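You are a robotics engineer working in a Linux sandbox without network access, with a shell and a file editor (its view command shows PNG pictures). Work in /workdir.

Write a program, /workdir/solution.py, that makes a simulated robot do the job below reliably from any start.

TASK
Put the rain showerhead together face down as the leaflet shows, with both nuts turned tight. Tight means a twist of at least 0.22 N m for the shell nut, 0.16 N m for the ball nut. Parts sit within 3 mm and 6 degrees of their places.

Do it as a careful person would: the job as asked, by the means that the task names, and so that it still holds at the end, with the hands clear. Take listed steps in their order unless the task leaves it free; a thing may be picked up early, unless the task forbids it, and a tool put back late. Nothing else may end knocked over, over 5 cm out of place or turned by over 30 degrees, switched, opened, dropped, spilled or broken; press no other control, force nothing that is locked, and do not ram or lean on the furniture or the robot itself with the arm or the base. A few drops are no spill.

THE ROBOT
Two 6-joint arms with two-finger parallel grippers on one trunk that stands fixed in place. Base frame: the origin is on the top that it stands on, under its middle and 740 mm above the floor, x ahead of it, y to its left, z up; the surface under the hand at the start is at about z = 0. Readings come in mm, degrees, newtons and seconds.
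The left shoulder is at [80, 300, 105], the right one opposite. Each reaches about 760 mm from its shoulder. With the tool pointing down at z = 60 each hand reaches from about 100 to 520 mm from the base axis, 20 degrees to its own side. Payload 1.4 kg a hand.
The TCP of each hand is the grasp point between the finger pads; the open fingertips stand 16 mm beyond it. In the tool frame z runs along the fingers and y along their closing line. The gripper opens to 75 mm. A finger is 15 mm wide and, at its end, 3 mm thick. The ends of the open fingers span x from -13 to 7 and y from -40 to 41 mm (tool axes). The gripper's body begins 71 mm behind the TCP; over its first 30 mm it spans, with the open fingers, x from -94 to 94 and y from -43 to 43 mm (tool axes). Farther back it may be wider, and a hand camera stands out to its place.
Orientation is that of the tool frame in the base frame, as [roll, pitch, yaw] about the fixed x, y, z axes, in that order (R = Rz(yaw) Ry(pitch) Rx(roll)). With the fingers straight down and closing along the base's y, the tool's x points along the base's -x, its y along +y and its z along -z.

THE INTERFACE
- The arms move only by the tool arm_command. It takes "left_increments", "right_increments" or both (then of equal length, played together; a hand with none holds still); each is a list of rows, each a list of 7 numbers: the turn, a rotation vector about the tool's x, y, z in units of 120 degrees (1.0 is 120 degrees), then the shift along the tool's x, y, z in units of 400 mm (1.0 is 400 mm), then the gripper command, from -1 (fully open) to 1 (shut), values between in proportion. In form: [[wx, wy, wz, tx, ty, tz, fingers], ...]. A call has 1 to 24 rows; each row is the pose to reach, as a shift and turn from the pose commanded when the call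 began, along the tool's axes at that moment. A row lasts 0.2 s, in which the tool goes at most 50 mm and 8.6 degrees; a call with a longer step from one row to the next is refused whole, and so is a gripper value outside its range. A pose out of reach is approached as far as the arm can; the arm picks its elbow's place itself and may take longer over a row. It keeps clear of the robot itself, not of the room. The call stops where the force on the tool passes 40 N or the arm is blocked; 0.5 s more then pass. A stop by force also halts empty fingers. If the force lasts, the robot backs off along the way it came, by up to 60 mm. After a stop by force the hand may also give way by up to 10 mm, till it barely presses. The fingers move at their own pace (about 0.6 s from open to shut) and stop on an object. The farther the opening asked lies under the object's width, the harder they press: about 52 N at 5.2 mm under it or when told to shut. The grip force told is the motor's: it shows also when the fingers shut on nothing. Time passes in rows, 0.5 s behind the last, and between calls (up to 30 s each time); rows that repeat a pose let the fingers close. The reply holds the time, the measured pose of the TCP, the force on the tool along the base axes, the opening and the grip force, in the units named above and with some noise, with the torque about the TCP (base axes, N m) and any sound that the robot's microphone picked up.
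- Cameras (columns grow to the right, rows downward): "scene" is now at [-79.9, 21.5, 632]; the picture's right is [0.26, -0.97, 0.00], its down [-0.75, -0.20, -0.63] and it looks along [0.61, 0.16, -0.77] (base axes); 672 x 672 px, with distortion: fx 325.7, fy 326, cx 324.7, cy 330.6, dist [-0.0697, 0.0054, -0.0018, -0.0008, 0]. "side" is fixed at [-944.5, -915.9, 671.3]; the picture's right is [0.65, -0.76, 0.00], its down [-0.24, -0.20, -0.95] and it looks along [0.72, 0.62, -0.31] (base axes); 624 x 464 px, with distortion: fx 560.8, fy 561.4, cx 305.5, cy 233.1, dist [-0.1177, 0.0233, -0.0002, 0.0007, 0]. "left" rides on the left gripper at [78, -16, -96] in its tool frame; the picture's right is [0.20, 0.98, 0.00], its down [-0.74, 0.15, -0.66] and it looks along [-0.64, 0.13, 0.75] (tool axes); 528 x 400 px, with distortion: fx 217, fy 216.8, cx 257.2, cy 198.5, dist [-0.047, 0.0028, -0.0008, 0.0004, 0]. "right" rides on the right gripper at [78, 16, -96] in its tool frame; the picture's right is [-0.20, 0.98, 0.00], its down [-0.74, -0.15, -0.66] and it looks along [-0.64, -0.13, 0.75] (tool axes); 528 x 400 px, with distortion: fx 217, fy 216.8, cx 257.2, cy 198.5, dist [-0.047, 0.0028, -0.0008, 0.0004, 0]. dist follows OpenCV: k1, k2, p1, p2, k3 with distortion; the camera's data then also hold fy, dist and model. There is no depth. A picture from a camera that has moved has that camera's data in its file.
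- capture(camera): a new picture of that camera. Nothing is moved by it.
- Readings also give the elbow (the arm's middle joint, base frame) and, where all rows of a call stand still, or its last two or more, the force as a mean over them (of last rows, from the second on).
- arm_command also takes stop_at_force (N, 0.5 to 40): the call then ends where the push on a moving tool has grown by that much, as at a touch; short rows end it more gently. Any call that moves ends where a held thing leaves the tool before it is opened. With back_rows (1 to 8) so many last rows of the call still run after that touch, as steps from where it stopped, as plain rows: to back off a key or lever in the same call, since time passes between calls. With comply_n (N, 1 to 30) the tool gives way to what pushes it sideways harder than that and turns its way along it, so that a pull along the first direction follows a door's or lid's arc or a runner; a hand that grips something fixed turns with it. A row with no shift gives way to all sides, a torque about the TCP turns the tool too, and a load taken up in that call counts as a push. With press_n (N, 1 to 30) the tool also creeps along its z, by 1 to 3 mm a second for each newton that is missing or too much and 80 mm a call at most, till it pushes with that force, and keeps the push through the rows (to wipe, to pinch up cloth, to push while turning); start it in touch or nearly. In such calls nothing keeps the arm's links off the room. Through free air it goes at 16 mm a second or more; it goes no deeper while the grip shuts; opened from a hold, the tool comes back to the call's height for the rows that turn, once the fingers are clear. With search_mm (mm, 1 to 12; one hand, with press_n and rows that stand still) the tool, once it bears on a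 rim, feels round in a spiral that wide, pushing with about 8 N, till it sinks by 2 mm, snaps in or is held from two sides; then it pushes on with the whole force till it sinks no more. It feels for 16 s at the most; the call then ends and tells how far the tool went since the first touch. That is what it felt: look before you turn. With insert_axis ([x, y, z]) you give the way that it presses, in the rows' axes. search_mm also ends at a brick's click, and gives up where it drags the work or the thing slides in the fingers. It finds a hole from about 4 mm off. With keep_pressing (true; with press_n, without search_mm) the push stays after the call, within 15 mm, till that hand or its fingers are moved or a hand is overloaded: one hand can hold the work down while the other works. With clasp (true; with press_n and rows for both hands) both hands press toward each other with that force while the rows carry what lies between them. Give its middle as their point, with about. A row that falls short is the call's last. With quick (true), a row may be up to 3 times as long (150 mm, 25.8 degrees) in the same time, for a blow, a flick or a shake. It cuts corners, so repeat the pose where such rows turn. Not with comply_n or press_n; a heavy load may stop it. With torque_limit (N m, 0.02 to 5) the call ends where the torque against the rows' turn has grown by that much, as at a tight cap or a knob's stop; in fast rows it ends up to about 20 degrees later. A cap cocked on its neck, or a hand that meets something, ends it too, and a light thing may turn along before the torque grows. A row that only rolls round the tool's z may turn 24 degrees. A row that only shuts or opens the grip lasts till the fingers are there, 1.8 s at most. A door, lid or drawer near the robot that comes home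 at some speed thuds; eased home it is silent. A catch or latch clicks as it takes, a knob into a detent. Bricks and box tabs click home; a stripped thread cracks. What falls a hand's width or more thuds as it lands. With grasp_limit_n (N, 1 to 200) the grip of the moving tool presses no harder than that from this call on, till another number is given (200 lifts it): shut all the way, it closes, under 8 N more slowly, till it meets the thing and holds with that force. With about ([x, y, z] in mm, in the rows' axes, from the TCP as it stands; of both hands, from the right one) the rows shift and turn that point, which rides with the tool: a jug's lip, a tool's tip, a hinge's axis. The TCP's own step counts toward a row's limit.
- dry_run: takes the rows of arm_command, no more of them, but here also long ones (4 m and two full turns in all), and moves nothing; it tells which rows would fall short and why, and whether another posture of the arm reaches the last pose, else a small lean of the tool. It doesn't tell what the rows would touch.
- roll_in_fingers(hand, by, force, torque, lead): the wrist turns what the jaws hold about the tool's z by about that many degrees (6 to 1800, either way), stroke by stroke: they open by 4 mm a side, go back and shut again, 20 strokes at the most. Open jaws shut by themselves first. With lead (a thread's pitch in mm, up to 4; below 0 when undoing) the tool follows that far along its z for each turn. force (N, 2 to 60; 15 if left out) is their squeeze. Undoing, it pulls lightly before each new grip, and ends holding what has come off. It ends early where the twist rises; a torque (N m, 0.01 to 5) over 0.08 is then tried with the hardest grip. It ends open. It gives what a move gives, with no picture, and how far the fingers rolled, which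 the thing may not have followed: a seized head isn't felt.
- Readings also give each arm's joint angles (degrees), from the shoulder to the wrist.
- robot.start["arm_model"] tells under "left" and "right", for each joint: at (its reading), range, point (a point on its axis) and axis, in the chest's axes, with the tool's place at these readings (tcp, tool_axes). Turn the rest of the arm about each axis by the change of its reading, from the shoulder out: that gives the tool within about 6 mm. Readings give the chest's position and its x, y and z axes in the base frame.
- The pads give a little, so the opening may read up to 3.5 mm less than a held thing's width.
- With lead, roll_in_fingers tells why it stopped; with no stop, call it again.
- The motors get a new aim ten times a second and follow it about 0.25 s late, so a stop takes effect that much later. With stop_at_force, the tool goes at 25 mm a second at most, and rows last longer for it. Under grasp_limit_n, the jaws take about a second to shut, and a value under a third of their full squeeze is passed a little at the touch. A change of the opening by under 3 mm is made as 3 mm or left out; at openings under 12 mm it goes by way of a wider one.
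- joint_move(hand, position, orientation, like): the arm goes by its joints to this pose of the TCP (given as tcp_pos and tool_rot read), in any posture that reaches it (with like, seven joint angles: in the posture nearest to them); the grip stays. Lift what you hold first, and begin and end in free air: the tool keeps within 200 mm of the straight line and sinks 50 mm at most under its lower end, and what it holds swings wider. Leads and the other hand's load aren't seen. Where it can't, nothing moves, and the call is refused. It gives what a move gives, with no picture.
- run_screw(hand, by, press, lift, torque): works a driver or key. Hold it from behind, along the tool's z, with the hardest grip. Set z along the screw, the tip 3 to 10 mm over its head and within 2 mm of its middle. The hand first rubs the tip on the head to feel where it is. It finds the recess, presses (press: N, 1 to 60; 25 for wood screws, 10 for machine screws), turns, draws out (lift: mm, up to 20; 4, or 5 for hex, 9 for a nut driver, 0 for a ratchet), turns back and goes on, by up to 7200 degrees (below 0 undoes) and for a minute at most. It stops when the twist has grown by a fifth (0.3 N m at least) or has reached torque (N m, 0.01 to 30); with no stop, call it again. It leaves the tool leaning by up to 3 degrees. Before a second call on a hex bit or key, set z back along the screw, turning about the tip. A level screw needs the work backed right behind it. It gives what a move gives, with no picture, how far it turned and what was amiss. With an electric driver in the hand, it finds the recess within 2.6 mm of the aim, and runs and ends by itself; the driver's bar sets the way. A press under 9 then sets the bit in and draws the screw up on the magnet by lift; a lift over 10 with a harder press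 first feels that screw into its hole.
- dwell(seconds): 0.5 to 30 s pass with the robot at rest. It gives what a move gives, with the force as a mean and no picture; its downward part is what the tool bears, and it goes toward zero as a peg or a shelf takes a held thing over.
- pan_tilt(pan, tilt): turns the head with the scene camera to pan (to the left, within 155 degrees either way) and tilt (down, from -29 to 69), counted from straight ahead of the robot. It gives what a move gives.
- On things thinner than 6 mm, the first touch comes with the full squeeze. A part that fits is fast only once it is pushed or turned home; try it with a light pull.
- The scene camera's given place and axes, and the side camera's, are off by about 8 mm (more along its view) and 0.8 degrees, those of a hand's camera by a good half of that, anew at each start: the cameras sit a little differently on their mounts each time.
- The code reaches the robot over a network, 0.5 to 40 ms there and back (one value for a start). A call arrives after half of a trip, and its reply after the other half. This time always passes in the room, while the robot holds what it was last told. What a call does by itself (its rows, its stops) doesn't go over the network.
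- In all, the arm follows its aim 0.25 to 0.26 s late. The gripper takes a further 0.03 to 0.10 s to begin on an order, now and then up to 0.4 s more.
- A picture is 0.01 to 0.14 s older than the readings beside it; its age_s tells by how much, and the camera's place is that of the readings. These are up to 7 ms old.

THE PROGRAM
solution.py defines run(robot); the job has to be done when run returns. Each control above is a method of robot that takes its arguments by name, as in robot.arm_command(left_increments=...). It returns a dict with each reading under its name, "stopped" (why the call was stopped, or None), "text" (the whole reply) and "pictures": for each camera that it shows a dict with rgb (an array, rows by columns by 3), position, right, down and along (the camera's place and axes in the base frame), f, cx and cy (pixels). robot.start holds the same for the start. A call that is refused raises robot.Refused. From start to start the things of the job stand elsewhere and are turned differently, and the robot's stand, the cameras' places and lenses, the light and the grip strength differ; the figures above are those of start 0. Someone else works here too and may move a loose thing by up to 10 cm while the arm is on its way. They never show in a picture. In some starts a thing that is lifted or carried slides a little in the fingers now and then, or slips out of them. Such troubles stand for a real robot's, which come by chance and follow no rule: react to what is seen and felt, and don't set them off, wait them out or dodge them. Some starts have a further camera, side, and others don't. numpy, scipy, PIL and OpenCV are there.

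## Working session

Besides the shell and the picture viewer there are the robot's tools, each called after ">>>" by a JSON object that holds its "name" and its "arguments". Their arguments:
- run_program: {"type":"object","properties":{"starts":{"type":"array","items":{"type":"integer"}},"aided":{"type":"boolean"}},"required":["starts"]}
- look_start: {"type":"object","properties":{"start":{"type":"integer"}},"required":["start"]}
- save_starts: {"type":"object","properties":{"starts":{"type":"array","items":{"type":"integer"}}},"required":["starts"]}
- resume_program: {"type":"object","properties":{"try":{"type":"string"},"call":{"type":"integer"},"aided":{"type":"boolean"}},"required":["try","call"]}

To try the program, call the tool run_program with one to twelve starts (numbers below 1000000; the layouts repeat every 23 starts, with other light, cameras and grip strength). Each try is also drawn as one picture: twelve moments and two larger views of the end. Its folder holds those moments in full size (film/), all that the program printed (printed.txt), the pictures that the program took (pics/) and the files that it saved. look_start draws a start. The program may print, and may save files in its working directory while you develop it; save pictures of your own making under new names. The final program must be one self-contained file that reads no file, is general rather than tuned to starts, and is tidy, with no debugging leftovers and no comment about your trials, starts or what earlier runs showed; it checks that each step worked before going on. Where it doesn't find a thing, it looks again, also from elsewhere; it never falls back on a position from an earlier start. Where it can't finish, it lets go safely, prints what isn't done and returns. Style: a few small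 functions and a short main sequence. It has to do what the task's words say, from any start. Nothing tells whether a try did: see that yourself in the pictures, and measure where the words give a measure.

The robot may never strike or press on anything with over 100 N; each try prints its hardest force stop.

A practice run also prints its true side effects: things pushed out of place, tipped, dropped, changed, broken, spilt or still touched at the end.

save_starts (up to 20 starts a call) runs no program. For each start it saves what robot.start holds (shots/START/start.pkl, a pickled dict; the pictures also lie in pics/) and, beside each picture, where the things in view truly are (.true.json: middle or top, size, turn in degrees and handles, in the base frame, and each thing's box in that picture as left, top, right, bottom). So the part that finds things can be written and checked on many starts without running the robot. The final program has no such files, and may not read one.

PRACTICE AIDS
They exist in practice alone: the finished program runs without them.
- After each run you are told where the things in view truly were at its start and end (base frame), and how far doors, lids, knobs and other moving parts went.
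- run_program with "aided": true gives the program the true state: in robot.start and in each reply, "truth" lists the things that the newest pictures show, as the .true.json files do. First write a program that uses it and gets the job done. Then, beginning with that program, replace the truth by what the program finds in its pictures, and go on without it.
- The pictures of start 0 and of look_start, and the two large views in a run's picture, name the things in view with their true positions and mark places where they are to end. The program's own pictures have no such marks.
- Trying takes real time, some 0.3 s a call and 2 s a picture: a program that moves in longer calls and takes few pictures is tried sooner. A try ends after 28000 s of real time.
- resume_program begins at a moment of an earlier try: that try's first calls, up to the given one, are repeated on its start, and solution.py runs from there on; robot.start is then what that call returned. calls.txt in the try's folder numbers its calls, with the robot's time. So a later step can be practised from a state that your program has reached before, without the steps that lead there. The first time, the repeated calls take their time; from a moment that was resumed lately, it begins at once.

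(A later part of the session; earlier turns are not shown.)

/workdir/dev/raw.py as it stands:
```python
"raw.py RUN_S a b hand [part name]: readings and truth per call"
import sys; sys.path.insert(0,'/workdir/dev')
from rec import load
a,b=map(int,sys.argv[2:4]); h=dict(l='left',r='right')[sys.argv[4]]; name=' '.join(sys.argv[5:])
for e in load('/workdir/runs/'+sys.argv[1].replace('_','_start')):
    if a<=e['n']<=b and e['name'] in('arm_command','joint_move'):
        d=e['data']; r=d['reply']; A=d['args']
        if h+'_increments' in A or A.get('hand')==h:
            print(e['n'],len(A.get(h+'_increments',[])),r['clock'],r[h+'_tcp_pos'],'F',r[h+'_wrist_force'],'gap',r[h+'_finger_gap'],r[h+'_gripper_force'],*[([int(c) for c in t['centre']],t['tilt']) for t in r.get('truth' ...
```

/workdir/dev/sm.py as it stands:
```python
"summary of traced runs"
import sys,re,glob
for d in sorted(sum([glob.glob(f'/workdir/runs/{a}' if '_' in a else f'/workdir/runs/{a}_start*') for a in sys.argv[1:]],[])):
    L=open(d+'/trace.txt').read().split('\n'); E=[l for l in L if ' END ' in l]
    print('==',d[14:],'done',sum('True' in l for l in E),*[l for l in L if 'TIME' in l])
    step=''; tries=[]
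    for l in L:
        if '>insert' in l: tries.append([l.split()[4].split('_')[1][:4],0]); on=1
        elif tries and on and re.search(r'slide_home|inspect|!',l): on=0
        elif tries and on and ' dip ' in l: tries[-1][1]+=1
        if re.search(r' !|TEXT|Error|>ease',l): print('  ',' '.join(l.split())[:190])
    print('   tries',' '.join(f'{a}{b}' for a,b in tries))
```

>>> {"name": "run_program", "arguments": {"starts": [105,110,111,112,113,114,115,116,117,118,119], "aided": true}}

```text
start 105: the program ran to its end; ended at 1305 s after 1059 calls; force stops 0; side effects: none; picture: runs/058_start105/film.png
truly, at the start (base frame, mm): face plate middle [418.0, 245.0, 38.0], turned -14.0 degrees; nozzle pad middle [269.0, 127.0, 10.0], turned 145.0 degrees; nozzle pad middle [332.0, -129.0, 10.0], turned 88.0 degrees; nozzle pad middle [211.0, -151.0, 10.0], turned -127.0 degrees; nozzle pad middle [562.0, 162.0, 10.0], turned 153.0 degrees; nozzle pad middle [393.0, -59.0, 10.0], turned -95.0 degrees; nozzle pad middle [522.0, -162.0, 10.0], turned 8.0 degrees; jet ring middle [492.0, -71.0, 4.0], turned 59.0 degrees; spreader disc middle [204.0, 500.0, 7.0], turned 125.0 degrees; stem seal middle [201.0, 232.0, 4.0], turned 120.0 degrees; back shell middle [553.0, 727.0, 17.0], turned 141.0 degrees; flow limiter middle [373.0, -234.0, 6.0], turned -136.0 degrees; ball seat middle [120.0, 149.0, 5.0], turned -25.0 degrees; ball joint middle [408.0, 361.0, 20.0], turned 119.0 degrees; inlet strainer middle [548.0, 304.0, 8.0], turned -42.0 degrees; shell nut middle [227.0, 347.0, 5.0], turned 40.0 degrees
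truly, at the end (base frame, mm): face plate middle [232.0, 1.0, 38.0], turned 123.0 degrees; nozzle pad middle [183.0, -1.0, 13.0], turned -177.0 degrees; nozzle pad middle [259.0, -40.0, 13.0], turned -58.0 degrees; nozzle pad middle [255.0, 45.0, 13.0], turned 62.0 degrees; nozzle pad middle [282.0, 2.0, 13.0], turned 3.0 degrees; nozzle pad middle [206.0, 44.0, 13.0], turned 122.0 degrees; jet ring middle [231.0, 1.0, 7.0], turned -76.0 degrees; spreader disc middle [232.0, 1.0, 19.0], turned -178.0 degrees; stem seal middle [233.0, 1.0, 30.0], turned -118.0 degrees; back shell middle [233.0, 1.0, 31.0], turned -137.0 degrees; ball seat middle [232.0, 1.0, 81.0], turned -166.0 degrees; ball joint middle [233.0, 1.0, 101.0], turned 31.0 degrees; inlet strainer middle [233.0, 1.0, 121.0], turned -126.0 degrees; shell nut middle [232.0, 1.0, 54.0], turned 116.0 degrees; ball nut middle [232.0, 1.0, 83.0], turned 159.0 degrees
ball joint: the ball joint is not where it was

start 110: the program ran to its end; ended at 1386 s after 1124 calls; force stops 0; side effects: none; picture: runs/058_start110/film.png
truly, at the start (base frame, mm): face plate middle [297.0, 252.0, 38.0], turned 179.0 degrees; nozzle pad middle [429.0, -8.0, 10.0], turned -165.0 degrees; nozzle pad middle [247.0, 20.0, 10.0], turned 160.0 degrees; nozzle pad middle [536.0, -122.0, 10.0], turned 158.0 degrees; nozzle pad middle [420.0, -115.0, 10.0], turned 47.0 degrees; nozzle pad middle [461.0, 116.0, 10.0], turned -28.0 degrees; nozzle pad middle [346.0, 7.0, 10.0], turned 79.0 degrees; jet ring middle [386.0, 439.0, 4.0], turned -130.0 degrees; spreader disc middle [117.0, 486.0, 7.0], turned -136.0 degrees; stem seal middle [442.0, 325.0, 4.0], turned -74.0 degrees; back shell middle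 [440.0, 711.0, 17.0], turned -2.0 degrees; flow limiter middle [539.0, 317.0, 6.0], turned -93.0 degrees; ball seat middle [75.0, 160.0, 5.0], turned -150.0 degrees; ball joint middle [277.0, 461.0, 20.0], turned 157.0 degrees; inlet strainer middle [119.0, 616.0, 8.0], turned -132.0 degrees; shell nut middle [386.0, 565.0, 5.0], turned -9.0 degrees
truly, at the end (base frame, mm): face plate middle [252.0, 21.0, 38.0], turned -58.0 degrees; nozzle pad middle [302.0, 23.0, 13.0], turned 3.0 degrees; nozzle pad middle [225.0, 63.0, 13.0], turned 122.0 degrees; nozzle pad middle [278.0, -21.0, 13.0], turned -58.0 degrees; nozzle pad middle [274.0, 65.0, 13.0], turned 62.0 degrees; nozzle pad middle [229.0, -22.0, 13.0], turned -118.0 degrees; jet ring middle [252.0, 21.0, 7.0], turned -46.0 degrees; spreader disc middle [251.0, 21.0, 19.0], turned -56.0 degrees; stem seal middle [252.0, 20.0, 30.0], turned 27.0 degrees; back shell middle [251.0, 21.0, 31.0], turned 59.0 degrees; flow limiter middle [252.0, 21.0, 74.0], turned 90.0 degrees; ball seat middle [252.0, 21.0, 81.0], turned 86.0 degrees; ball joint middle [252.0, 21.0, 101.0], turned -63.0 degrees; inlet strainer middle [251.0, 21.0, 121.0], turned 93.0 degrees; shell nut middle [252.0, 21.0, 54.0], turned 62.0 degrees; ball nut middle [252.0, 21.0, 83.0], turned 42.0 degrees
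jet ring: the jet ring does not sit right
back shell: the left arm stopped: stopped in row 6 (left hand): the held thing left the tool; the commanded pose is now the measured one
ball joint: the ball joint does not sit right

start 111: the program ran to its end; ended at 1299 s after 1062 calls; force stops 0; side effects: none; picture: runs/058_start111/film.png
truly, at the start (base frame, mm): face plate middle [536.0, 242.0, 38.0], turned 54.0 degrees; nozzle pad middle [438.0, 357.0, 10.0], turned 43.0 degrees; nozzle pad middle [391.0, 175.0, 10.0], turned -131.0 degrees; nozzle pad middle [149.0, -79.0, 10.0], turned -75.0 degrees; nozzle pad middle [342.0, 105.0, 10.0], turned -18.0 degrees; nozzle pad middle [78.0, 155.0, 10.0], turned -87.0 degrees; nozzle pad middle [391.0, -211.0, 10.0], turned -15.0 degrees; jet ring middle [473.0, 101.0, 4.0], turned -58.0 degrees; spreader disc middle [224.0, 473.0, 7.0], turned 141.0 degrees; stem seal middle [404.0, 19.0, 4.0], turned -9.0 degrees; back shell middle [740.0, 480.0, 17.0], turned -79.0 degrees; flow limiter middle [371.0, -77.0, 6.0], turned -68.0 degrees; ball seat middle [275.0, -27.0, 5.0], turned 80.0 degrees; ball joint middle [604.0, 118.0, 20.0], turned 39.0 degrees; inlet strainer middle [386.0, 319.0, 8.0], turned -6.0 degrees; shell nut middle [689.0, 328.0, 5.0], turned 68.0 degrees
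truly, at the end (base frame, mm): face plate middle [228.0, 12.0, 38.0], turned -162.0 degrees; nozzle pad middle [182.0, -4.0, 13.0], turned -162.0 degrees; nozzle pad middle [266.0, -22.0, 13.0], turned -43.0 degrees; nozzle pad middle [239.0, 61.0, 13.0], turned 77.0 degrees; nozzle pad middle [191.0, 45.0, 13.0], turned 139.0 degrees; nozzle pad middle [274.0, 27.0, 13.0], turned 18.0 degrees; nozzle pad middle [219.0, -36.0, 13.0], turned -102.0 degrees; jet ring middle [228.0, 12.0, 7.0], turned 100.0 degrees; spreader disc middle [228.0, 11.0, 19.0], turned -102.0 degrees; stem seal middle [229.0, 11.0, 30.0], turned 175.0 degrees; back shell middle [228.0, 12.0, 31.0], turned 40.0 degrees; flow limiter middle [227.0, 12.0, 74.0], turned -121.0 degrees; ball seat middle [228.0, 12.0, 81.0], turned 7.0 degrees; ball joint middle [228.0, 12.0, 101.0], turned -91.0 degrees; inlet strainer middle [228.0, 12.0, 121.0], turned -84.0 degrees; shell nut middle [228.0, 12.0, 54.0], turned -159.0 degrees

start 112: the program ran to its end; ended at 1380 s after 1206 calls; force stops 1, the hardest at 40 N; side effects: none; picture: runs/058_start112/film.png
truly, at the start (base frame, mm): face plate middle [396.0, 236.0, 38.0], turned -103.0 degrees; nozzle pad middle [570.0, 252.0, 10.0], turned -79.0 degrees; nozzle pad middle [190.0, 170.0, 10.0], turned 128.0 degrees; nozzle pad middle [388.0, -236.0, 10.0], turned -119.0 degrees; nozzle pad middle [152.0, -233.0, 10.0], turned 82.0 degrees; nozzle pad middle [328.0, -29.0, 10.0], turned 176.0 degrees; nozzle pad middle [444.0, 86.0, 10.0], turned 150.0 degrees; jet ring middle [113.0, 58.0, 4.0], turned -98.0 degrees; spreader disc middle [404.0, 443.0, 7.0], turned 174.0 degrees; stem seal middle [235.0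, -72.0, 4.0], turned 115.0 degrees; back shell middle [329.0, 729.0, 17.0], turned -120.0 degrees; flow limiter middle [515.0, 93.0, 6.0], turned 49.0 degrees; ball seat middle [587.0, -37.0, 5.0], turned -95.0 degrees; ball joint middle [469.0, 606.0, 20.0], turned 71.0 degrees; inlet strainer middle [538.0, 542.0, 8.0], turned 87.0 degrees; shell nut middle [577.0, 385.0, 5.0], turned -18.0 degrees
truly, at the end (base frame, mm): face plate middle [240.0, 16.0, 38.0], turned 36.0 degrees; nozzle pad middle [195.0, 36.0, 13.0], turned 156.0 degrees; nozzle pad middle [200.0, -13.0, 13.0], turned -145.0 degrees; nozzle pad middle [236.0, 66.0, 13.0], turned 95.0 degrees; nozzle pad middle [244.0, -34.0, 13.0], turned -85.0 degrees; nozzle pad middle [280.0, 46.0, 13.0], turned 36.0 degrees; nozzle pad middle [285.0, -6.0, 13.0], turned -25.0 degrees; jet ring middle [239.0, 16.0, 7.0], turned 99.0 degrees; spreader disc middle [239.0, 16.0, 19.0], turned -85.0 degrees; stem seal middle [240.0, 16.0, 30.0], turned -27.0 degrees; back shell middle [240.0, 16.0, 31.0], turned -45.0 degrees; flow limiter middle [240.0, 16.0, 74.0], turned -65.0 degrees; ball seat middle [240.0, 17.0, 81.0], turned -168.0 degrees; ball joint middle [240.0, 16.0, 101.0], turned -122.0 degrees; inlet strainer middle [240.0, 16.0, 121.0], turned -16.0 degrees; shell nut middle [240.0, 16.0, 54.0], turned 89.0 degrees
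jet ring: the left arm stopped: out of reach
stem seal: the right arm stopped: stopped in row 6 (right hand): the force on the tool passed its limit at 40 N (the readings are from after the stop); the commanded pose is now the measured one
stem seal: something is in the way of the right arm

start 113: the program ran to its end; ended at 1430 s after 1176 calls; force stops 0; side effects: none; picture: runs/058_start113/film.png
truly, at the start (base frame, mm): face plate middle [464.0, 213.0, 38.0], turned -134.0 degrees; nozzle pad middle [275.0, 6.0, 10.0], turned -15.0 degrees; nozzle pad middle [325.0, 320.0, 10.0], turned 148.0 degrees; nozzle pad middle [167.0, 43.0, 10.0], turned -96.0 degrees; nozzle pad middle [544.0, 90.0, 10.0], turned -12.0 degrees; nozzle pad middle [278.0, -283.0, 10.0], turned -30.0 degrees; nozzle pad middle [246.0, -101.0, 10.0], turned 61.0 degrees; jet ring middle [269.0, 230.0, 4.0], turned 31.0 degrees; spreader disc middle [372.0, 502.0, 7.0], turned -31.0 degrees; stem seal middle [132.0, -66.0, 4.0], turned 5.0 degrees; back shell middle [808.0, 344.0, 17.0], turned -10.0 degrees; flow limiter middle [43.0, 95.0, 6.0], turned 128.0 degrees; ball seat middle [349.0, -82.0, 5.0], turned -147.0 degrees; ball joint middle [641.0, 496.0, 20.0], turned -157.0 degrees; inlet strainer middle [540.0, 704.0, 8.0], turned 156.0 degrees; shell nut middle [430.0, 6.0, 5.0], turned -134.0 degrees
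truly, at the end (base frame, mm): face plate middle [232.0, 10.0, 38.0], turned -15.0 degrees; nozzle pad middle [280.0, -3.0, 13.0], turned -15.0 degrees; nozzle pad middle [197.0, -26.0, 13.0], turned -135.0 degrees; nozzle pad middle [268.0, 45.0, 13.0], turned 45.0 degrees; nozzle pad middle [219.0, 57.0, 13.0], turned 105.0 degrees; nozzle pad middle [185.0, 23.0, 13.0], turned 166.0 degrees; nozzle pad middle [245.0, -38.0, 13.0], turned -76.0 degrees; jet ring middle [232.0, 10.0, 7.0], turned 158.0 degrees; spreader disc middle [232.0, 9.0, 19.0], turned 45.0 degrees; stem seal middle [232.0, 10.0, 30.0], turned 145.0 degrees; back shell middle [233.0, 10.0, 31.0], turned 96.0 degrees; flow limiter middle [232.0, 10.0, 74.0], turned -26.0 degrees; ball seat middle [232.0, 10.0, 81.0], turned 111.0 degrees; ball joint middle [232.0, 10.0, 101.0], turned -4.0 degrees; inlet strainer middle [232.0, 10.0, 121.0], turned 54.0 degrees; shell nut middle [232.0, 10.0, 54.0], turned 4.0 degrees

start 114: the program ran to its end; ended at 1215 s after 1057 calls; force stops 0; side effects: none; picture: runs/058_start114/film.png
truly, at the start (base frame, mm): face plate middle [389.0, -8.0, 38.0], turned 153.0 degrees; nozzle pad middle [236.0, 89.0, 10.0], turned 91.0 degrees; nozzle pad middle [158.0, -217.0, 10.0], turned -7.0 degrees; nozzle pad middle [247.0, -338.0, 10.0], turned -101.0 degrees; nozzle pad middle [278.0, -162.0, 10.0], turned -9.0 degrees; nozzle pad middle [195.0, 22.0, 10.0], turned 92.0 degrees; nozzle pad middle [497.0, -262.0, 10.0], turned -9.0 degrees; jet ring middle [207.0, -67.0, 4.0], turned 91.0 degrees; spreader disc middle [359.0, 216.0, 7.0], turned -20.0 degrees; stem seal middle [335.0, -475.0, 4.0], turned -179.0 degrees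; back shell middle [437.0, 425.0, 17.0], turned 3.0 degrees; flow limiter middle [492.0, -337.0, 6.0], turned 41.0 degrees; ball seat middle [504.0, -386.0, 5.0], turned 80.0 degrees; ball joint middle [524.0, 231.0, 20.0], turned -175.0 degrees; inlet strainer middle [591.0, 177.0, 8.0], turned -168.0 degrees; shell nut middle [542.0, 130.0, 5.0], turned -84.0 degrees
truly, at the end (base frame, mm): face plate middle [238.0, 13.0, 38.0], turned -57.0 degrees; nozzle pad middle [265.0, -29.0, 13.0], turned -56.0 degrees; nozzle pad middle [287.0, 16.0, 13.0], turned 4.0 degrees; nozzle pad middle [211.0, 53.0, 13.0], turned 123.0 degrees; nozzle pad middle [189.0, 10.0, 13.0], turned -176.0 degrees; nozzle pad middle [216.0, -32.0, 13.0], turned -116.0 degrees; nozzle pad middle [260.0, 58.0, 13.0], turned 64.0 degrees; jet ring middle [238.0, 13.0, 7.0], turned -84.0 degrees; spreader disc middle [238.0, 12.0, 19.0], turned 123.0 degrees; stem seal middle [238.0, 13.0, 30.0], turned 88.0 degrees; back shell middle [238.0, 14.0, 31.0], turned 102.0 degrees; flow limiter middle [238.0, 13.0, 74.0], turned 1.0 degrees; ball seat middle [238.0, 13.0, 81.0], turned 42.0 degrees; ball joint middle [238.0, 13.0, 101.0], turned 9.0 degrees; inlet strainer middle [239.0, 12.0, 121.0], turned 144.0 degrees; shell nut middle [238.0, 13.0, 54.0], turned 35.0 degrees
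jet ring: the nozzle pad is not where it was

start 115: the program ran to its end; ended at 1856 s after 1550 calls; force stops 1, the hardest at 40 N; side effects: none; picture: runs/058_start115/film.png
truly, at the start (base frame, mm): face plate middle [323.0, 190.0, 38.0], turned -17.0 degrees; nozzle pad middle [359.0, 17.0, 10.0], turned -28.0 degrees; nozzle pad middle [315.0, -261.0, 10.0], turned -72.0 degrees; nozzle pad middle [401.0, -191.0, 10.0], turned 173.0 degrees; nozzle pad middle [211.0, -181.0, 10.0], turned -58.0 degrees; nozzle pad middle [508.0, -92.0, 10.0], turned 169.0 degrees; nozzle pad middle [224.0, 28.0, 10.0], turned -143.0 degrees; jet ring middle [471.0, 76.0, 4.0], turned -144.0 degrees; spreader disc middle [208.0, 426.0, 7.0], turned -156.0 degrees; stem seal middle [196.0, -78.0, 4.0], turned 14.0 degrees; back shell middle [317.0, 733.0, 17.0], turned 1.0 degrees; flow limiter middle [490.0, -3.0, 6.0], turned -94.0 degrees; ball seat middle [551.0, -188.0, 5.0], turned 93.0 degrees; ball joint middle [471.0, 449.0, 20.0], turned 122.0 degrees; inlet strainer middle [286.0, 608.0, 8.0], turned -172.0 degrees; shell nut middle [524.0, 317.0, 5.0], turned -86.0 degrees
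truly, at the end (base frame, mm): face plate middle [233.0, 13.0, 38.0], turned 127.0 degrees; nozzle pad middle [203.0, 53.0, 13.0], turned 127.0 degrees; nozzle pad middle [213.0, -33.0, 13.0], turned -113.0 degrees; nozzle pad middle [252.0, 59.0, 13.0], turned 68.0 degrees; nozzle pad middle [184.0, 7.0, 13.0], turned -173.0 degrees; nozzle pad middle [282.0, 18.0, 13.0], turned 6.0 degrees; jet ring middle [233.0, 13.0, 7.0], turned -4.0 degrees; spreader disc middle [232.0, 13.0, 19.0], turned -115.0 degrees; stem seal middle [233.0, 14.0, 30.0], turned 178.0 degrees; back shell middle [232.0, 13.0, 31.0], turned 73.0 degrees; flow limiter middle [233.0, 13.0, 74.0], turned 131.0 degrees; ball seat middle [233.0, 13.0, 81.0], turned 36.0 degrees; ball joint middle [233.0, 13.0, 101.0], turned -71.0 degrees; inlet strainer middle [233.0, 14.0, 121.0], turned -91.0 degrees; shell nut middle [233.0, 13.0, 54.0], turned 19.0 degrees; ball nut middle [233.0, 13.0, 83.0], turned -21.0 degrees
jet ring: the right arm stopped: stopped in row 1 (right hand): the force on the tool passed its limit at 40 N (the readings are from after the stop); the commanded pose is now the measured one
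jet ring: the right arm stopped: stopped in row 4 (right hand): the held thing left the tool; the commanded pose is now the measured one
ball nut: the left arm stopped: stopped in row 4 (left hand): the held thing left the tool; the commanded pose is now the measured one
/workdir/dev/h.py:45: RuntimeWarning: invalid value encountered in arccos
  t=true(part); c=part.pose()[:3]@np.r_[part.shape.middle,1]; tilt=np.degrees(np.arccos(min(1,part.pose()[2,2])))
ball nut: the ball nut is not where it was
ball nut: the ball nut is not where it was
inlet strainer: the inlet strainer would not go in
inlet strainer: the inlet strainer is not at its place

start 116: the program ran to its end; ended at 1302 s after 1094 calls; force stops 0; side effects: none; picture: runs/058_start116/film.png
truly, at the start (base frame, mm): face plate middle [368.0, 69.0, 38.0], turned -60.0 degrees; nozzle pad middle [301.0, -132.0, 10.0], turned -76.0 degrees; nozzle pad middle [158.0, 47.0, 10.0], turned 119.0 degrees; nozzle pad middle [194.0, -121.0, 10.0], turned 92.0 degrees; nozzle pad middle [537.0, -209.0, 10.0], turned -102.0 degrees; nozzle pad middle [416.0, -200.0, 10.0], turned 145.0 degrees; nozzle pad middle [398.0, -322.0, 10.0], turned -143.0 degrees; jet ring middle [525.0, 80.0, 4.0], turned -48.0 degrees; spreader disc middle [354.0, 293.0, 7.0], turned -109.0 degrees; stem seal middle [510.0, -59.0, 4.0], turned 15.0 degrees; back shell middle [582.0, 466.0, 17.0], turned 133.0 degrees; flow limiter middle [314.0, -330.0, 6.0], turned -12.0 degrees; ball seat middle [504.0, -271.0, 5.0], turned 93.0 degrees; ball joint middle [511.0, 149.0, 20.0], turned -79.0 degrees; inlet strainer middle [238.0, 405.0, 8.0], turned -73.0 degrees; shell nut middle [574.0, 294.0, 5.0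], turned 38.0 degrees
truly, at the end (base frame, mm): face plate middle [233.0, 8.0, 38.0], turned 86.0 degrees; nozzle pad middle [193.0, 35.0, 13.0], turned 146.0 degrees; nozzle pad middle [274.0, -21.0, 13.0], turned -34.0 degrees; nozzle pad middle [229.0, -41.0, 13.0], turned -94.0 degrees; nozzle pad middle [189.0, -14.0, 13.0], turned -154.0 degrees; nozzle pad middle [278.0, 29.0, 13.0], turned 27.0 degrees; nozzle pad middle [237.0, 58.0, 13.0], turned 86.0 degrees; jet ring middle [233.0, 7.0, 7.0], turned 39.0 degrees; spreader disc middle [233.0, 8.0, 19.0], turned 24.0 degrees; stem seal middle [234.0, 8.0, 30.0], turned -137.0 degrees; back shell middle [234.0, 8.0, 31.0], turned -140.0 degrees; flow limiter middle [233.0, 8.0, 74.0], turned -72.0 degrees; ball seat middle [233.0, 9.0, 81.0], turned 28.0 degrees; ball joint middle [234.0, 9.0, 101.0], turned 109.0 degrees; inlet strainer middle [234.0, 9.0, 121.0], turned 152.0 degrees; shell nut middle [233.0, 8.0, 54.0], turned 135.0 degrees
jet ring: the left arm stopped: stopped in row 9 (left hand): the held thing left the tool; the commanded pose is now the measured one
jet ring: the jet ring does not sit right

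start 117: the program ran to its end; ended at 1241 s after 995 calls; force stops 0; side effects: none; picture: runs/058_start117/film.png
truly, at the start (base frame, mm): face plate middle [421.0, -174.0, 38.0], turned -58.0 degrees; nozzle pad middle [394.0, -339.0, 10.0], turned -171.0 degrees; nozzle pad middle [218.0, -267.0, 10.0], turned -56.0 degrees; nozzle pad middle [348.0, -641.0, 10.0], turned 177.0 degrees; nozzle pad middle [448.0, -426.0, 10.0], turned -6.0 degrees; nozzle pad middle [643.0, -585.0, 10.0], turned 163.0 degrees; nozzle pad middle [479.0, -548.0, 10.0], turned -82.0 degrees; jet ring middle [282.0, -498.0, 4.0], turned -83.0 degrees; spreader disc middle [186.0, 81.0, 7.0], turned -148.0 degrees; stem seal middle [580.0, -326.0, 4.0], turned -156.0 degrees; back shell middle [408.0, 136.0, 17.0], turned 178.0 degrees; flow limiter middle [215.0, -405.0, 6.0], turned 3.0 degrees; ball seat middle [550.0, -451.0, 5.0], turned 145.0 degrees; ball joint middle [185.0, -144.0, 20.0], turned 115.0 degrees; inlet strainer middle [439.0, -1.0, 8.0], turned 158.0 degrees; shell nut middle [511.0, 11.0, 5.0], turned 8.0 degrees
truly, at the end (base frame, mm): face plate middle [235.0, 17.0, 38.0], turned 163.0 degrees; nozzle pad middle [272.0, 51.0, 13.0], turned 43.0 degrees; nozzle pad middle [188.0, 32.0, 13.0], turned 163.0 degrees; nozzle pad middle [225.0, 66.0, 13.0], turned 103.0 degrees; nozzle pad middle [246.0, -32.0, 13.0], turned -77.0 degrees; nozzle pad middle [198.0, -17.0, 13.0], turned -137.0 degrees; nozzle pad middle [282.0, 2.0, 13.0], turned -17.0 degrees; jet ring middle [235.0, 17.0, 7.0], turned -156.0 degrees; spreader disc middle [236.0, 16.0, 19.0], turned 43.0 degrees; stem seal middle [235.0, 18.0, 30.0], turned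 96.0 degrees; back shell middle [235.0, 16.0, 31.0], turned -41.0 degrees; flow limiter middle [235.0, 17.0, 74.0], turned 29.0 degrees; ball seat middle [235.0, 17.0, 81.0], turned 104.0 degrees; ball joint middle [236.0, 17.0, 101.0], turned 33.0 degrees; inlet strainer middle [236.0, 16.0, 121.0], turned 173.0 degrees; shell nut middle [235.0, 17.0, 54.0], turned 141.0 degrees

start 118: the program ran to its end; ended at 1324 s after 1121 calls; force stops 0; side effects: none; picture: runs/058_start118/film.png
truly, at the start (base frame, mm): face plate middle [383.0, 180.0, 38.0], turned -92.0 degrees; nozzle pad middle [259.0, 297.0, 10.0], turned 100.0 degrees; nozzle pad middle [170.0, 25.0, 10.0], turned -38.0 degrees; nozzle pad middle [360.0, -222.0, 10.0], turned 145.0 degrees; nozzle pad middle [541.0, 176.0, 10.0], turned -175.0 degrees; nozzle pad middle [454.0, -299.0, 10.0], turned 104.0 degrees; nozzle pad middle [262.0, -225.0, 10.0], turned 87.0 degrees; jet ring middle [321.0, -64.0, 4.0], turned 130.0 degrees; spreader disc middle [369.0, 459.0, 7.0], turned -7.0 degrees; stem seal middle [151.0, -158.0, 4.0], turned 122.0 degrees; back shell middle [551.0, 643.0, 17.0], turned 61.0 degrees; flow limiter middle [536.0, -149.0, 6.0], turned 8.0 degrees; ball seat middle [235.0, -109.0, 5.0], turned -10.0 degrees; ball joint middle [611.0, 242.0, 20.0], turned -147.0 degrees; inlet strainer middle [300.0, 656.0, 8.0], turned 28.0 degrees; shell nut middle [562.0, 402.0, 5.0], turned -127.0 degrees
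truly, at the end (base frame, mm): face plate middle [230.0, 15.0, 38.0], turned 39.0 degrees; nozzle pad middle [184.0, 33.0, 13.0], turned 158.0 degrees; nozzle pad middle [192.0, -16.0, 13.0], turned -141.0 degrees; nozzle pad middle [269.0, 47.0, 13.0], turned 40.0 degrees; nozzle pad middle [276.0, -4.0, 13.0], turned -21.0 degrees; nozzle pad middle [237.0, -35.0, 13.0], turned -82.0 degrees; jet ring middle [231.0, 15.0, 7.0], turned -51.0 degrees; spreader disc middle [230.0, 15.0, 19.0], turned 98.0 degrees; stem seal middle [230.0, 15.0, 30.0], turned -41.0 degrees; back shell middle [230.0, 16.0, 31.0], turned 141.0 degrees; flow limiter middle [230.0, 16.0, 74.0], turned -63.0 degrees; ball seat middle [231.0, 16.0, 81.0], turned -141.0 degrees; ball joint middle [231.0, 15.0, 101.0], turned 40.0 degrees; inlet strainer middle [231.0, 16.0, 121.0], turned -98.0 degrees; shell nut middle [230.0, 15.0, 54.0], turned -32.0 degrees; ball nut middle [230.0, 15.0, 83.0], turned 50.0 degrees
nozzle pad: the nozzle pad is not where it was
flow limiter: the flow limiter sits too high in the fingers

start 119: the program ran to its end; ended at 1230 s after 1083 calls; force stops 0; side effects: none; picture: runs/058_start119/film.png
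truly, at the start (base frame, mm): face plate middle [378.0, 56.0, 38.0], turned -92.0 degrees; nozzle pad middle [266.0, 92.0, 10.0], turned -1.0 degrees; nozzle pad middle [372.0, -393.0, 10.0], turned -66.0 degrees; nozzle pad middle [425.0, -88.0, 10.0], turned -120.0 degrees; nozzle pad middle [179.0, -238.0, 10.0], turned -173.0 degrees; nozzle pad middle [362.0, -273.0, 10.0], turned 62.0 degrees; nozzle pad middle [480.0, -326.0, 10.0], turned -55.0 degrees; jet ring middle [535.0, -23.0, 4.0], turned -158.0 degrees; spreader disc middle [155.0, 131.0, 7.0], turned -96.0 degrees; stem seal middle [246.0, -29.0, 4.0], turned -4.0 degrees; back shell middle [456.0, 376.0, 17.0], turned -90.0 degrees; flow limiter middle [232.0, -166.0, 6.0], turned 14.0 degrees; ball seat middle [563.0, -318.0, 5.0], turned -154.0 degrees; ball joint middle [292.0, 533.0, 20.0], turned -106.0 degrees; inlet strainer middle [344.0, 531.0, 8.0], turned 51.0 degrees; shell nut middle [510.0, 228.0, 5.0], turned -4.0 degrees
truly, at the end (base frame, mm): face plate middle [236.0, 13.0, 38.0], turned 67.0 degrees; nozzle pad middle [186.0, 7.0, 13.0], turned -174.0 degrees; nozzle pad middle [216.0, -32.0, 13.0], turned -114.0 degrees; nozzle pad middle [255.0, 58.0, 13.0], turned 67.0 degrees; nozzle pad middle [265.0, -26.0, 13.0], turned -54.0 degrees; nozzle pad middle [207.0, 54.0, 13.0], turned 126.0 degrees; jet ring middle [235.0, 13.0, 7.0], turned 46.0 degrees; spreader disc middle [235.0, 13.0, 19.0], turned 66.0 degrees; stem seal middle [236.0, 14.0, 30.0], turned -170.0 degrees; back shell middle [236.0, 12.0, 31.0], turned 25.0 degrees; flow limiter middle [235.0, 13.0, 74.0], turned -79.0 degrees; ball seat middle [235.0, 13.0, 81.0], turned 170.0 degrees; ball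 joint middle [236.0, 13.0, 101.0], turned 49.0 degrees; inlet strainer middle [235.0, 13.0, 121.0], turned -46.0 degrees; shell nut middle [236.0, 13.0, 54.0], turned 116.0 degrees; ball nut middle [236.0, 13.0, 83.0], turned -50.0 degrees
```

```bash
cd /workdir/dev && python sm.py 058 2>&1 | cut -c1-200 | head -50; grep -n "passed its limit" ../runs/058_start11[25]/trace.txt | cut -c1-120 | head
```

```text
== 058_start105 done 16 1059 1304 TIME real 1899.80 cpu 75.91
   812 967 !take_hold Trouble('the ball joint is not where it was')
   tries ring1 pad1 pad1 pad1 pad1 pad1 pad1 disc1 seal1 shel1 nut1 limi1 seat1 join1 nut1 stra1
== 058_start110 done 16 1124 1384 TIME real 1936.58 cpu 80.14
   167 198 !fit Trouble('the jet ring does not sit right')
   170 206 TEXT the left forearm leant on something, up to 6 N
   562 648 TEXT stopped in row 6 (left hand): the held thing left the tool; the commanded pose is now the measured one
   563 649 !travel Trouble('the left arm stopped: stopped in row 6 (left hand): the held thing left the tool; the commanded pose is now the measured one')
   916 1088 !fit Trouble('the ball joint does not sit right')
   tries ring2 pad1 pad1 pad2 pad1 pad1 pad1 disc1 seal1 shel1 nut1 limi1 seat1 join1 nut1 stra1
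== 058_start111 done 16 1062 1298 TIME real 1927.25 cpu 70.30
   tries ring1 pad1 pad1 pad1 pad1 pad1 pad1 disc1 seal1 shel1 nut1 limi1 seat1 join1 nut1 stra1
== 058_start112 done 16 1206 1378 TIME real 2063.97 cpu 80.30
   169 185 TEXT left hand out of reach, approached as far as the arm can: row 2 (row 2: the arm would meet the other arm; short by 10.0 mm and 1.0 degrees)
   170 186 !inspect Trouble('the left arm stopped: out of reach')
   172 188 TEXT left hand out of reach, approached as far as the arm can: row 2 (row 2: the arm would meet the other arm; short by 12.0 mm and 0.0 degrees)
   638 618 TEXT stopped in row 6 (right hand): the force on the tool passed its limit at 40 N (the readings are from after the stop); the commanded pose is now the measured one
   639 619 !press Trouble('the right arm stopped: stopped in row 6 (right hand): the force on the tool passed its limit at 40 N (the readings are from after the stop); the commanded pose is now
   668 651 !poise Trouble('something is in the way of the right arm')
   tries ring2 pad1 pad1 pad1 pad1 pad1 pad1 disc1 seal1 shel1 nut1 limi1 seat2 join1 nut1 stra1
== 058_start113 done 16 1176 1429 TIME real 2049.05 cpu 78.33
   tries ring1 pad1 pad1 pad1 pad1 pad1 pad1 disc1 seal1 shel1 nut1 limi1 seat1 join1 nut1 stra1
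== 058_start114 done 16 1057 1214 TIME real 1812.52 cpu 68.81
   101 111 !take_hold Trouble('the nozzle pad is not where it was')
   tries ring1 pad1 pad1 pad1 pad1 pad1 pad1 disc1 seal1 shel1 nut1 limi1 seat1 join1 nut1 stra1
== 058_start115 done 16 1550 1855 TIME real 3564.98 cpu 134.40
   106 111 TEXT stopped in row 1 (right hand): the force on the tool passed its limit at 40 N (the readings are from after the stop); the commanded pose is now the measured one
   107 112 !shut Trouble('the right arm stopped: stopped in row 1 (right hand): the force on the tool passed its limit at 40 N (the readings are from after the stop); the commanded pose is now 
   124 133 TEXT stopped in row 4 (right hand): the held thing left the tool; the commanded pose is now the measured one
   125 133 !move Trouble('the right arm stopped: stopped in row 4 (right hand): the held thing left the tool; the commanded pose is now the measured one')
   901 1054 TEXT stopped in row 4 (left hand): the held thing left the tool; the commanded pose is now the measured one
   902 1055 !fit Trouble('the left arm stopped: stopped in row 4 (left hand): the held thing left the tool; the commanded pose is now the measured one')
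   927 1087 !examine Trouble('the ball nut is not where it was')
   965 1143 !take_hold Trouble('the ball nut is not where it was')
   1304 1566 !insert Trouble('the inlet strainer would not go in')
   1438 1705 !find_in_place Trouble('the inlet strainer is not at its place')
   1454 1721 !find_in_place Trouble('the inlet strainer is not at its place')
   tries ring1 pad2 pad1 pad1 pad1 pad1 pad1 disc1 seal1 shel1 nut1 limi1 seat1 join1 nut1 stra7 stra5 stra1
== 058_start116 done 16 1094 1301 TIME real 1920.59 cpu 75.36
   148 174 TEXT stopped in row 9 (left hand): the held thing left the tool; the commanded pose is now the measured one
   149 175 !slide_home Trouble('the left arm stopped: stopped in row 9 (left hand): the held thing left the tool; the commanded pose is now the measured one')
   212 241 !fit Trouble('the jet ring does not sit right')
   tries ring1 ring1 pad1 pad1 pad1 pad1 pad1 pad1 disc1 seal1 shel1 nut1 limi1 seat1 join1 nut1 stra1
== 058_start117 done 16  995 1239 TIME real 1884.71 cpu 68.60
   tries ring2 pad1 pad1 pad1 pad1 pad1 pad1 disc1 seal1 shel1 nut1 limi1 seat1 join1 nut1 stra1
== 058_start118 done 16 1121 1323 TIME real 1908.19 cpu 78.10
   443 449 !take_hold Trouble('the nozzle pad is not where it was')
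   850 971 !insert Trouble('the flow limiter sits too high in the fingers')
   tries ring1 pad1 pad1 pad1 pad1 pad1 pad1 disc1 seal1 shel1 nut1 limi1 seat1 join1 nut1 stra1
== 058_start119 done 16 1083 1229 TIME real 1762.78 cpu 69.65
../runs/058_start112/trace.txt:593: 638  618    TEXT stopped in row 6 (right hand): the force on the tool passed its lim
../runs/058_start112/trace.txt:594: 639  619   !press Trouble('the right arm stopped: stopped in row 6 (right hand): the
../runs/058_start115/trace.txt:86: 106  111    TEXT stopped in row 1 (right hand): the force on the tool passed its limi
../runs/058_start115/trace.txt:87: 107  112   !shut Trouble('the right arm stopped: stopped in row 1 (right hand): the f
```

```bash
cd /workdir/dev && ./T 058_112 625 700 170 | head -70; echo; ./T 058_115 96 128 170 | head -40
```

```text
 625 600 look L faplat:0.66/4
 625 600 look R nopad:0.82/4 nopad:0.81/8 nopad:0.83/4 nopad:0.85/0 spdisc:0.85/1
 625 600 look L #nopad:0.62/19/c0.4 nopad:0.72/1/c0.6 #nopad:0.82/1/c0.4 #nopad:0.80/1/c0.2 #nopad:0.60/1/c0.3 spdisc:0.84/1
 638 618 TEXT stopped in row 6 (right hand): the force on the tool passed its limit at 40 N (the readings are from after the stop); the commanded pose is now the measured
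 639 619 !press Trouble('the right arm stopped: stopped in row 6 (right hand): the force on the tool passed its limit at 40 N (the readings are from after the stop); the 
 639 619 >recover . stem_seal
 643 623 travel L [249.3 316.6 140. ] [3] [-0.8 3.2 3.3]
 647 629 travel R [249.3 -316.6 140. ] [2] [-1.3 -2.5 -1.3]
 649 629 look S spdisc:0.84/0
 651 633 travel L [262.4 145. 129.4] [2] [-1.8 -2.7 2. ]
 651 633 watch L 76 [2] [-76.7 205.1 159.2]
 653 635 travel R [259.4 -158.2 133.6] [2] [-1.3 0.4 1.6]
 653 635 watch R 76 [2] [-75.7 -208.1 159.4]
 654 635 look R faplat:0.76/9
 655 635 look L faplat:0.77/11
 655 635 look R nopad:0.92/1/c0.7 nopad:0.71/5 nopad:0.80/0 nopad:0.79/2 spdisc:0.73/1/c0.7
 655 635 look L nopad:0.87/2/c0.6 nopad:0.80/1 nopad:0.69/0 nopad:0.85/0/c0.5 #nopad:0.99/0/c0.5 nopad:0.86/1/c0.7 spdisc:0.75/0/c0.6
 655 635 find_in_place stem_seal stem_seal [0] (0.38,-0.73,0.43) TRUE r 1.0 z [26.0, 34.0] y145 t0 plate [228.0, 2.0] y-152
 655 635 >search .
 657 639 travel L [249.3 316.6 140. ] [2] [2. 0.7 1.7]
 659 642 travel R [249.3 -316.6 140. ] [2] [0.3 1. 0.3]
 659 642 >fit stem_seal stem_seal
 659 642 >push_seal stem_seal stem_seal
 661 644 travel R [229.3 -0.7 111. ] [2] [-6. 0.5 1.1]
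 663 647 travel L [288.6 250.9 129.4] [2] [0.2 1.7 0.8]
 663 647 watch L 76 [2] [-30.1 339.7 158.8]
 664 647 look R faplat:0.78/1
 665 647 look L faplat:0.63/2
 665 647 look R nopad:0.96/1 nopad:0.73/4 nopad:0.63/8 nopad:0.85/0 spdisc:0.87/1
 665 647 look L #nopad:0.62/18/c0.4 nopad:0.81/0/c0.8 #nopad:0.82/1/c0.4 #nopad:0.80/0/c0.2 #nopad:0.55/1/c0.4 spdisc:0.87/1
 668 651 >recover . stem_seal
 671 654 travel L [249.3 316.6 140. ] [2] [1. 0.1 1.3]
 675 660 travel R [249.3 -316.6 140. ] [2] [0.2 -0.2 -2.3]
 677 660 look S spdisc:0.89/0
 679 663 travel L [262.3 144.4 129.4] [2] [2.9 -0.2 0.1]
 679 663 watch L 76 [2] [-72.5 206.2 158.4]
 681 666 travel R [259.3 -158.8 133.6] [2] [2.5 0.8 -1.4]
 681 666 watch R 76 [2] [-72.4 -206.5 156.7]
 682 666 look R faplat:0.75/10
 683 666 look L faplat:0.72/11
 683 666 look R nopad:0.82/1/c0.7 nopad:0.75/4 nopad:0.80/0 nopad:0.73/2 spdisc:0.84/1
 683 666 look L nopad:0.84/2/c0.6 nopad:0.90/2 nopad:0.84/0/c0.5 #nopad:0.99/0/c0.5 nopad:0.86/0/c0.6 spdisc:0.78/0/c0.7
 683 666 find_in_place stem_seal stem_seal [0] (0.42,-0.64,0.37) TRUE r 1.4 z [26.0, 34.0] y145 t0 plate [229.0, 2.0] y-152
 683 666 >search .
 685 670 travel L [249.3 316.6 140. ] [2] [-0.6 -1.4 -1.2]
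 687 673 travel R [249.3 -316.6 140. ] [2] [1.5 0.3 -0.3]
 687 673 >fit stem_seal stem_seal
 687 673 >push_seal stem_seal stem_seal
 689 675 travel R [229.4 -0.7 111. ] [2] [-2.3 -1. -0.9]
 691 678 travel L [288.7 251. 129.4] [2] [-0.8 -2.2 2.8]
 691 678 watch L 76 [2] [-30.7 336.5 160.4]
 692 678 look R faplat:0.76/1
 693 678 look L faplat:0.61/2
 693 678 look R nopad:0.88/2 nopad:0.84/5 nopad:0.61/5 nopad:0.85/0 spdisc:0.86/1
 693 678 look L #nopad:0.46/7/c0.4 nopad:0.77/1/c0.7 #nopad:0.77/0/c0.3 #nopad:0.73/1/c0.2 #nopad:0.59/0/c0.4 spdisc:0.83/1
 699 687 press R [228.9 -1.1 50. ] [0. 0. 16.] 22 = -0.68 [2] [1. 2.7 -0. ] 
 700 688 >inspect R stem_seal stem_seal


 96 100 choose_grasp stem_seal (15,25,0,35,42) . = (17.10,58.68,15,R) [1]
 96 100 >take_hold stem_seal (17.10,58.68,15,R)
 98 102 travel L [249.3 316.6 140. ] [2] [5.5 0.9 5.2]
 100 105 travel R [206.8 -87.5 50.5] [2] [1.2 -0.2 0.1]
 102 106 look R nopad:0.87/1 nopad:0.88/1 nopad:0.85/1
 102 106 look R stseal:0.94/0
 104 108 look R stseal:0.93/1
 105 109 dip R [206.8 -87.9 21.1] [1.2 15.4 16. ] = 0.99 [1] [0.9 0.5 0.8] [-1.3 -2.4 1.2] 
 106 111 TEXT stopped in row 1 (right hand): the force on the tool passed its limit at 40 N (the readings are from after the stop); the commanded pose is now the measured
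 107 112 !shut Trouble('the right arm stopped: stopped in row 1 (right hand): the force on the tool passed its limit at 40 N (the readings are from after the stop); the c
 107 112 >recover . jet_ring
 113 119 travel R [249.3 -316.6 140. ] [2] [0.1 2.1 -1. ]
 113 119 >search .
 113 119 >move stem_seal .
 114 119 choose_grasp stem_seal (15,25,0,35,42) . = (21.44,88.73,15,R) [1]
 114 119 >take_hold stem_seal (21.44,88.73,15,R)
 116 123 travel R [210.2 -80.4 51.1] [2] [0.8 -2.8 -0.6]
 118 124 look R nopad:0.91/0
 118 124 look R stseal:0.91/2
 120 126 look R stseal:0.93/0
 122 128 dip R [207.8 -83.3 21.1] [1.2 15.4 16. ] = 0.59 [1] [0.7 0.2 -0.3] [-1.6 -2.6 0.7] 
 123 131 shut R 10 [1] 4.60 12.00
 123 131 take_hold = R [9]
 124 133 TEXT stopped in row 4 (right hand): the held thing left the tool; the commanded pose is now the measured one
 125 133 !move Trouble('the right arm stopped: stopped in row 4 (right hand): the held thing left the tool; the commanded pose is now the measured one')
 125 133 >recover . jet_ring
```

```bash
cd /workdir/dev && python raw.py 058_115 104 110 r "stem seal" | cut -c1-220 | head -20; ./T 058_115 1215 1330 190 | grep -v "look . .*shnut\|nopad" | head -100
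```

```text
105 5 109.4 [207.3, -84.5, 24.3] F [-1.3, -2.4, 1.2] gap 17.0 0.2 ([196, -78, 4], 0)
106 3 110.8 [207.5, -85.4, 26.7] F [0.0, 0.3, 1.0] gap 3.8 36.0 ([193, -80, 4], 1)
107 0 111.5 [207.7, -85.6, 26.8] F [-0.2, 0.0, -0.4] gap 4.2 11.9 ([193, -80, 4], 1)
109 1 113.5 [207.8, -85.6, 26.8] F [-0.6, -0.2, 0.8] gap 16.2 0.2 ([193, -81, 4], 0)
110 2 114.4 [207.8, -85.6, 26.8] F [0.3, -0.2, -0.3] gap 16.2 0.0 ([193, -81, 4], 0)
1219 1483 dip L [228.8 21.9 145.8] [3. 0.4 26.3] 9 = 3.11 [1] [1. 7.6 -0.7] [-2.8 6. 5.4] inlet strainer: est [234.3 7.3 131.5] tilt 0.8 true [243 -1 128] y65 t9
1221 1486 press L [228.8 21.9 145.8] [3. 0.4 26.3] 6 = 3.28 [2] [1.9 8. -0.1] inlet strainer: est [235. 7.4 132.5] tilt 1.0 true [243 -1 128] y65 t9
1222 1486 look L bashel:0.51/5
1223 1486 look R bashel:0.91/2
1223 1486 load 0.53/5/51 0.53/5/51 0.60/1/15 [-0.2 -0.5 0.1 -3.5 0.7 0.1]
1223 1486 look R #instra:0.41/4/c0.6
1225 1488 look L bashel:0.55/7
1226 1488 look R bashel:0.90/1
1226 1488 load 0.58/1/54 0.60/2/54 #0.49/6/17 [-0.3 -0.5 0.2 -0.6 -0. 0. ]
1226 1488 look R #instra:0.37/30/c0.6
1241 1505 dip L [227.5 22.8 145. ] [3.8 0.2 25.6] 9 = 3.34 [1] [0.5 8.3 -0.9] [-3. 6.3 6.7] inlet strainer: est [234. 7.4 131.7] tilt 1.2 true [242 -2 128] y67 t6
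1243 1508 press L [227.5 22.8 145. ] [3.8 0.2 25.6] 6 = 3.21 [2] [1.4 9. -0.8] inlet strainer: est [234.3 7.1 132.8] tilt 1.5 true [242 -2 128] y67 t6
1244 1508 look L bashel:0.51/8
1245 1508 look R bashel:0.90/2
1245 1508 load 0.61/2/55 0.55/2/55 #0.52/21/18 [-0.6 -0.5 0.3 -1.1 1. -0.4]
1245 1508 look R #instra:0.34/13/c0.7
1247 1510 look L bashel:0.57/13
1248 1510 look R bashel:0.90/1
1248 1510 load 0.61/3/56 0.54/2/56 0.68/3/21 [-0.2 -0.6 0.2 -0.2 1.1 1.1]
1248 1510 look R #instra:0.39/12/c0.8
1256 1520 dip L [228. 21.2 144.1] [4.7 0.2 24.5] 9 = 1.53 [1] [-1. 6.8 -1.3] [-1.3 5.9 5.7] inlet strainer: est [232.2 6.7 129.9] tilt 0.6 true [241 -3 128] y61 t4
1258 1522 press L [228. 21.2 144.1] [4.7 0.2 24.5] 6 = 2.51 [2] [0.4 7.1 -1. ] inlet strainer: est [232.5 6.8 131.4] tilt 0.9 true [241 -3 128] y61 t4
1259 1522 look L bashel:0.45/13
1260 1522 look R bashel:0.91/5
1260 1522 load 0.58/0/55 0.49/1/55 0.54/9/23 [-0.2 -0.3 0.1 0.1 0.5 0. ]
1260 1522 look R #instra:0.60/40
1262 1524 look L bashel:0.49/9
1263 1524 look R bashel:0.88/1
1263 1524 load 0.52/1/57 0.52/2/57 0.53/1/57 [-0.2 -0.4 0.1 -0.1 0.4 0.3]
1263 1524 look R #instra:0.53/33
1276 1539 dip L [230.2 21.2 143.8] [5.2 0.1 23.9] 9 = 1.10 [1] [-1.8 8. -0.2] [-3.9 6.3 5.2] inlet strainer: est [235. 6.7 129.5] tilt 1.3 true [244 -3 128] y59 t7
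1278 1542 press L [230.2 21.2 143.8] [5.2 0.1 23.9] 6 = 1.06 [2] [-0. 6.2 -0.3] inlet strainer: est [234.1 8.3 130.5] tilt 0.9 true [243 -2 128] y58 t7
1279 1542 look L bashel:0.51/10
1280 1542 look R bashel:0.91/5
1280 1542 load 0.67/2/54 0.69/1/54 0.54/4/31 [-0.3 0. 0.2 -1. 2. -0.2]
1280 1542 look R #instra:0.37/10
1284 1546 look L bashel:0.51/12
1285 1546 look R bashel:0.90/3
1285 1546 load 0.66/0/55 0.65/0/55 #0.42/7/28 [-0.1 -0. -0. -0.3 0.2 -0. ]
1285 1546 look R #instra:0.39/18
1300 1564 dip L [227.7 22.3 143.3] [5.3 0.4 23.6] 9 = 1.67 [1] [-1.8 9.1 -1.4] [-3.1 5.3 3.5] inlet strainer: est [232.2 5.8 130. ] tilt 0.5 true [242 -4 128] y56 t7
1302 1566 press L [227.7 22.3 143.3] [5.3 0.4 23.6] 6 = 2.25 [2] [-1.2 9.7 -2.1] inlet strainer: est [231.8 5.1 131.2] tilt 1.1 true [241 -5 128] y56 t12
1303 1566 look L bashel:0.46/6
1304 1566 look R bashel:0.91/7
1304 1566 load 0.47/12/55 0.48/5/55 #0.49/7/32 [0. 0. 0. 0. 0. 0.]
1304 1566 look R instra:0.82/9
1304 1566 !insert Trouble('the inlet strainer would not go in')
1304 1566 >recover . inlet_strainer
1307 1571 travel R [249.3 -316.6 140. ] [2] [-4. -1.7 -0.1]
1308 1572 >set_down L [295.7 158.4 0. ]
1310 1576 travel L [286.7 163.3 53.5] [2] [-6.8 -0.6 -7.9]
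1311 1576 load #0.27/7/65 0.67/16/65 0.60/3/21 [0. 0. 0. 0. 0. 0.]
1313 1580 dip L [286.7 163.3 28.5] [8.6 0.4 29.1] 2 = -7.56 [1] [-7.1 -2.6 -1.8] [-3.6 2. 0.5] inlet strainer: est [290.7 159.8 0.1] tilt 1.9 true [296 154 10] y108 t12
1317 1583 look L instra:0.81/10
1319 1586 travel L [249.3 316.6 140. ] [2] [-1.3 -1.1 -2.4]
1321 1586 look S bashel:0.73/12
1321 1586 >search .
1321 1586 >fit inlet_strainer inlet_strainer
1322 1586 choose_grasp inlet_strainer (15,25,0,35,-10) . = (7.24,-31.33,15,L) [1]
1322 1586 >take_hold inlet_strainer (7.24,-31.33,15,L)
1324 1590 travel L [278.7 167.1 55.8] [2] [-2.1 -1.1 -3.2]
1326 1591 look L #bashel:0.43/36
1326 1591 look L instra:0.79/2
1328 1592 look L instra:0.80/2
```

```bash
cd /workdir/dev && grep -o "^ *[0-9]* .*look L #\?bashel:[0-9./]*" ../runs/058_start115/trace.txt | awk '{printf "%s:%s ", $1, $NF}' | sed 's/bashel://g' | fold -w 200 | head -12; ./T 058_115 1170 1216 190 | grep -v "look . .*shnut\|nopad" | head -40; python see.py 058_start115 1222:all 1223:all 1222:strain 1223:strain 1303:strain 1304:strain size=500 n=3 pad=3
```

```text
590:0.53/2 592:0.52/0 659:0.55/3 662:0.48/2 669:0.52/2 677:0.51/0 774:#0.69/47 796:0.46/2 799:0.47/6 809:0.48/1 817:0.48/1 838:0.63/8 841:0.60/3 846:0.60/3 853:0.57/3 871:0.52/3 875:0.55/3 880:0.56/1 
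887:0.46/1 959:0.59/4 1017:0.45/2 1020:0.48/4 1035:0.59/4 1038:0.51/1 1046:0.59/2 1132:#0.52/6 1154:#0.42/15 1157:0.70/2 1169:0.61/5 1180:0.60/5 1199:0.55/14 1203:0.52/10 1222:0.51/5 1225:0.55/7 1244:
0.51/8 1247:0.57/13 1259:0.45/13 1262:0.49/9 1279:0.51/10 1284:0.51/12 1303:0.46/6 1326:#0.43/36 1343:0.75/22 1349:0.63/6 1362:0.66/5 1366:0.60/10 1385:0.68/3 1389:0.63/7 1408:0.70/1 1412:0.68/7 1420:
0.65/2 1424:0.57/5 1430:#0.42/11 1437:#0.41/5 1454:#0.43/18 1525:#0.19/7 1529:0.61/1 1535:0.67/1 1542:0.59/1 1170 1431 look R bashel:0.90/1
1170 1431 load 0.55/7/52 0.51/2/52 0.72/4/30 [-0.3 -0.4 0. -3. 3.1 -0.2]
1170 1431 look R instra:0.47/20/c0.5
1180 1442 look L bashel:0.60/5
1181 1442 look R bashel:0.88/2
1181 1442 load 0.52/1/52 0.52/1/52 #0.51/1/40 [-0.3 -0.3 0.2 -0.4 0.3 1.2]
1181 1442 look R #instra:0.37/32/c0.6
1196 1460 dip L [228.5 22.7 147.6] [3. 0.4 27.5] 9 = 3.29 [1] [1.8 7.4 -1.2] [-2.3 4.2 5.2] inlet strainer: est [233.5 9.7 131.7] tilt 0.9 true [243 1 128] y67 t9
1198 1463 press L [228.5 22.7 147.6] [3. 0.4 27.5] 6 = 2.97 [2] [1.4 10. -1.1] inlet strainer: est [234.7 7.5 131.9] tilt 1.4 true [244 0 128] y67 t13
1199 1463 look L bashel:0.55/14
1200 1463 look R bashel:0.89/3
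1200 1463 load 0.46/7/54 0.48/5/54 0.59/8/18 [-0.3 -0.1 0.9 -3.3 2.1 -0. ]
1200 1463 look R #instra:0.36/14/c0.4
1203 1466 look L bashel:0.52/10
1204 1466 look R bashel:0.89/1
1204 1466 load 0.50/2/54 0.58/6/54 #0.53/9/17 [-0.1 -0.3 0.2 -0.6 0.7 -0.3]
1204 1466 look R #instra:0.37/20/c0.6
```

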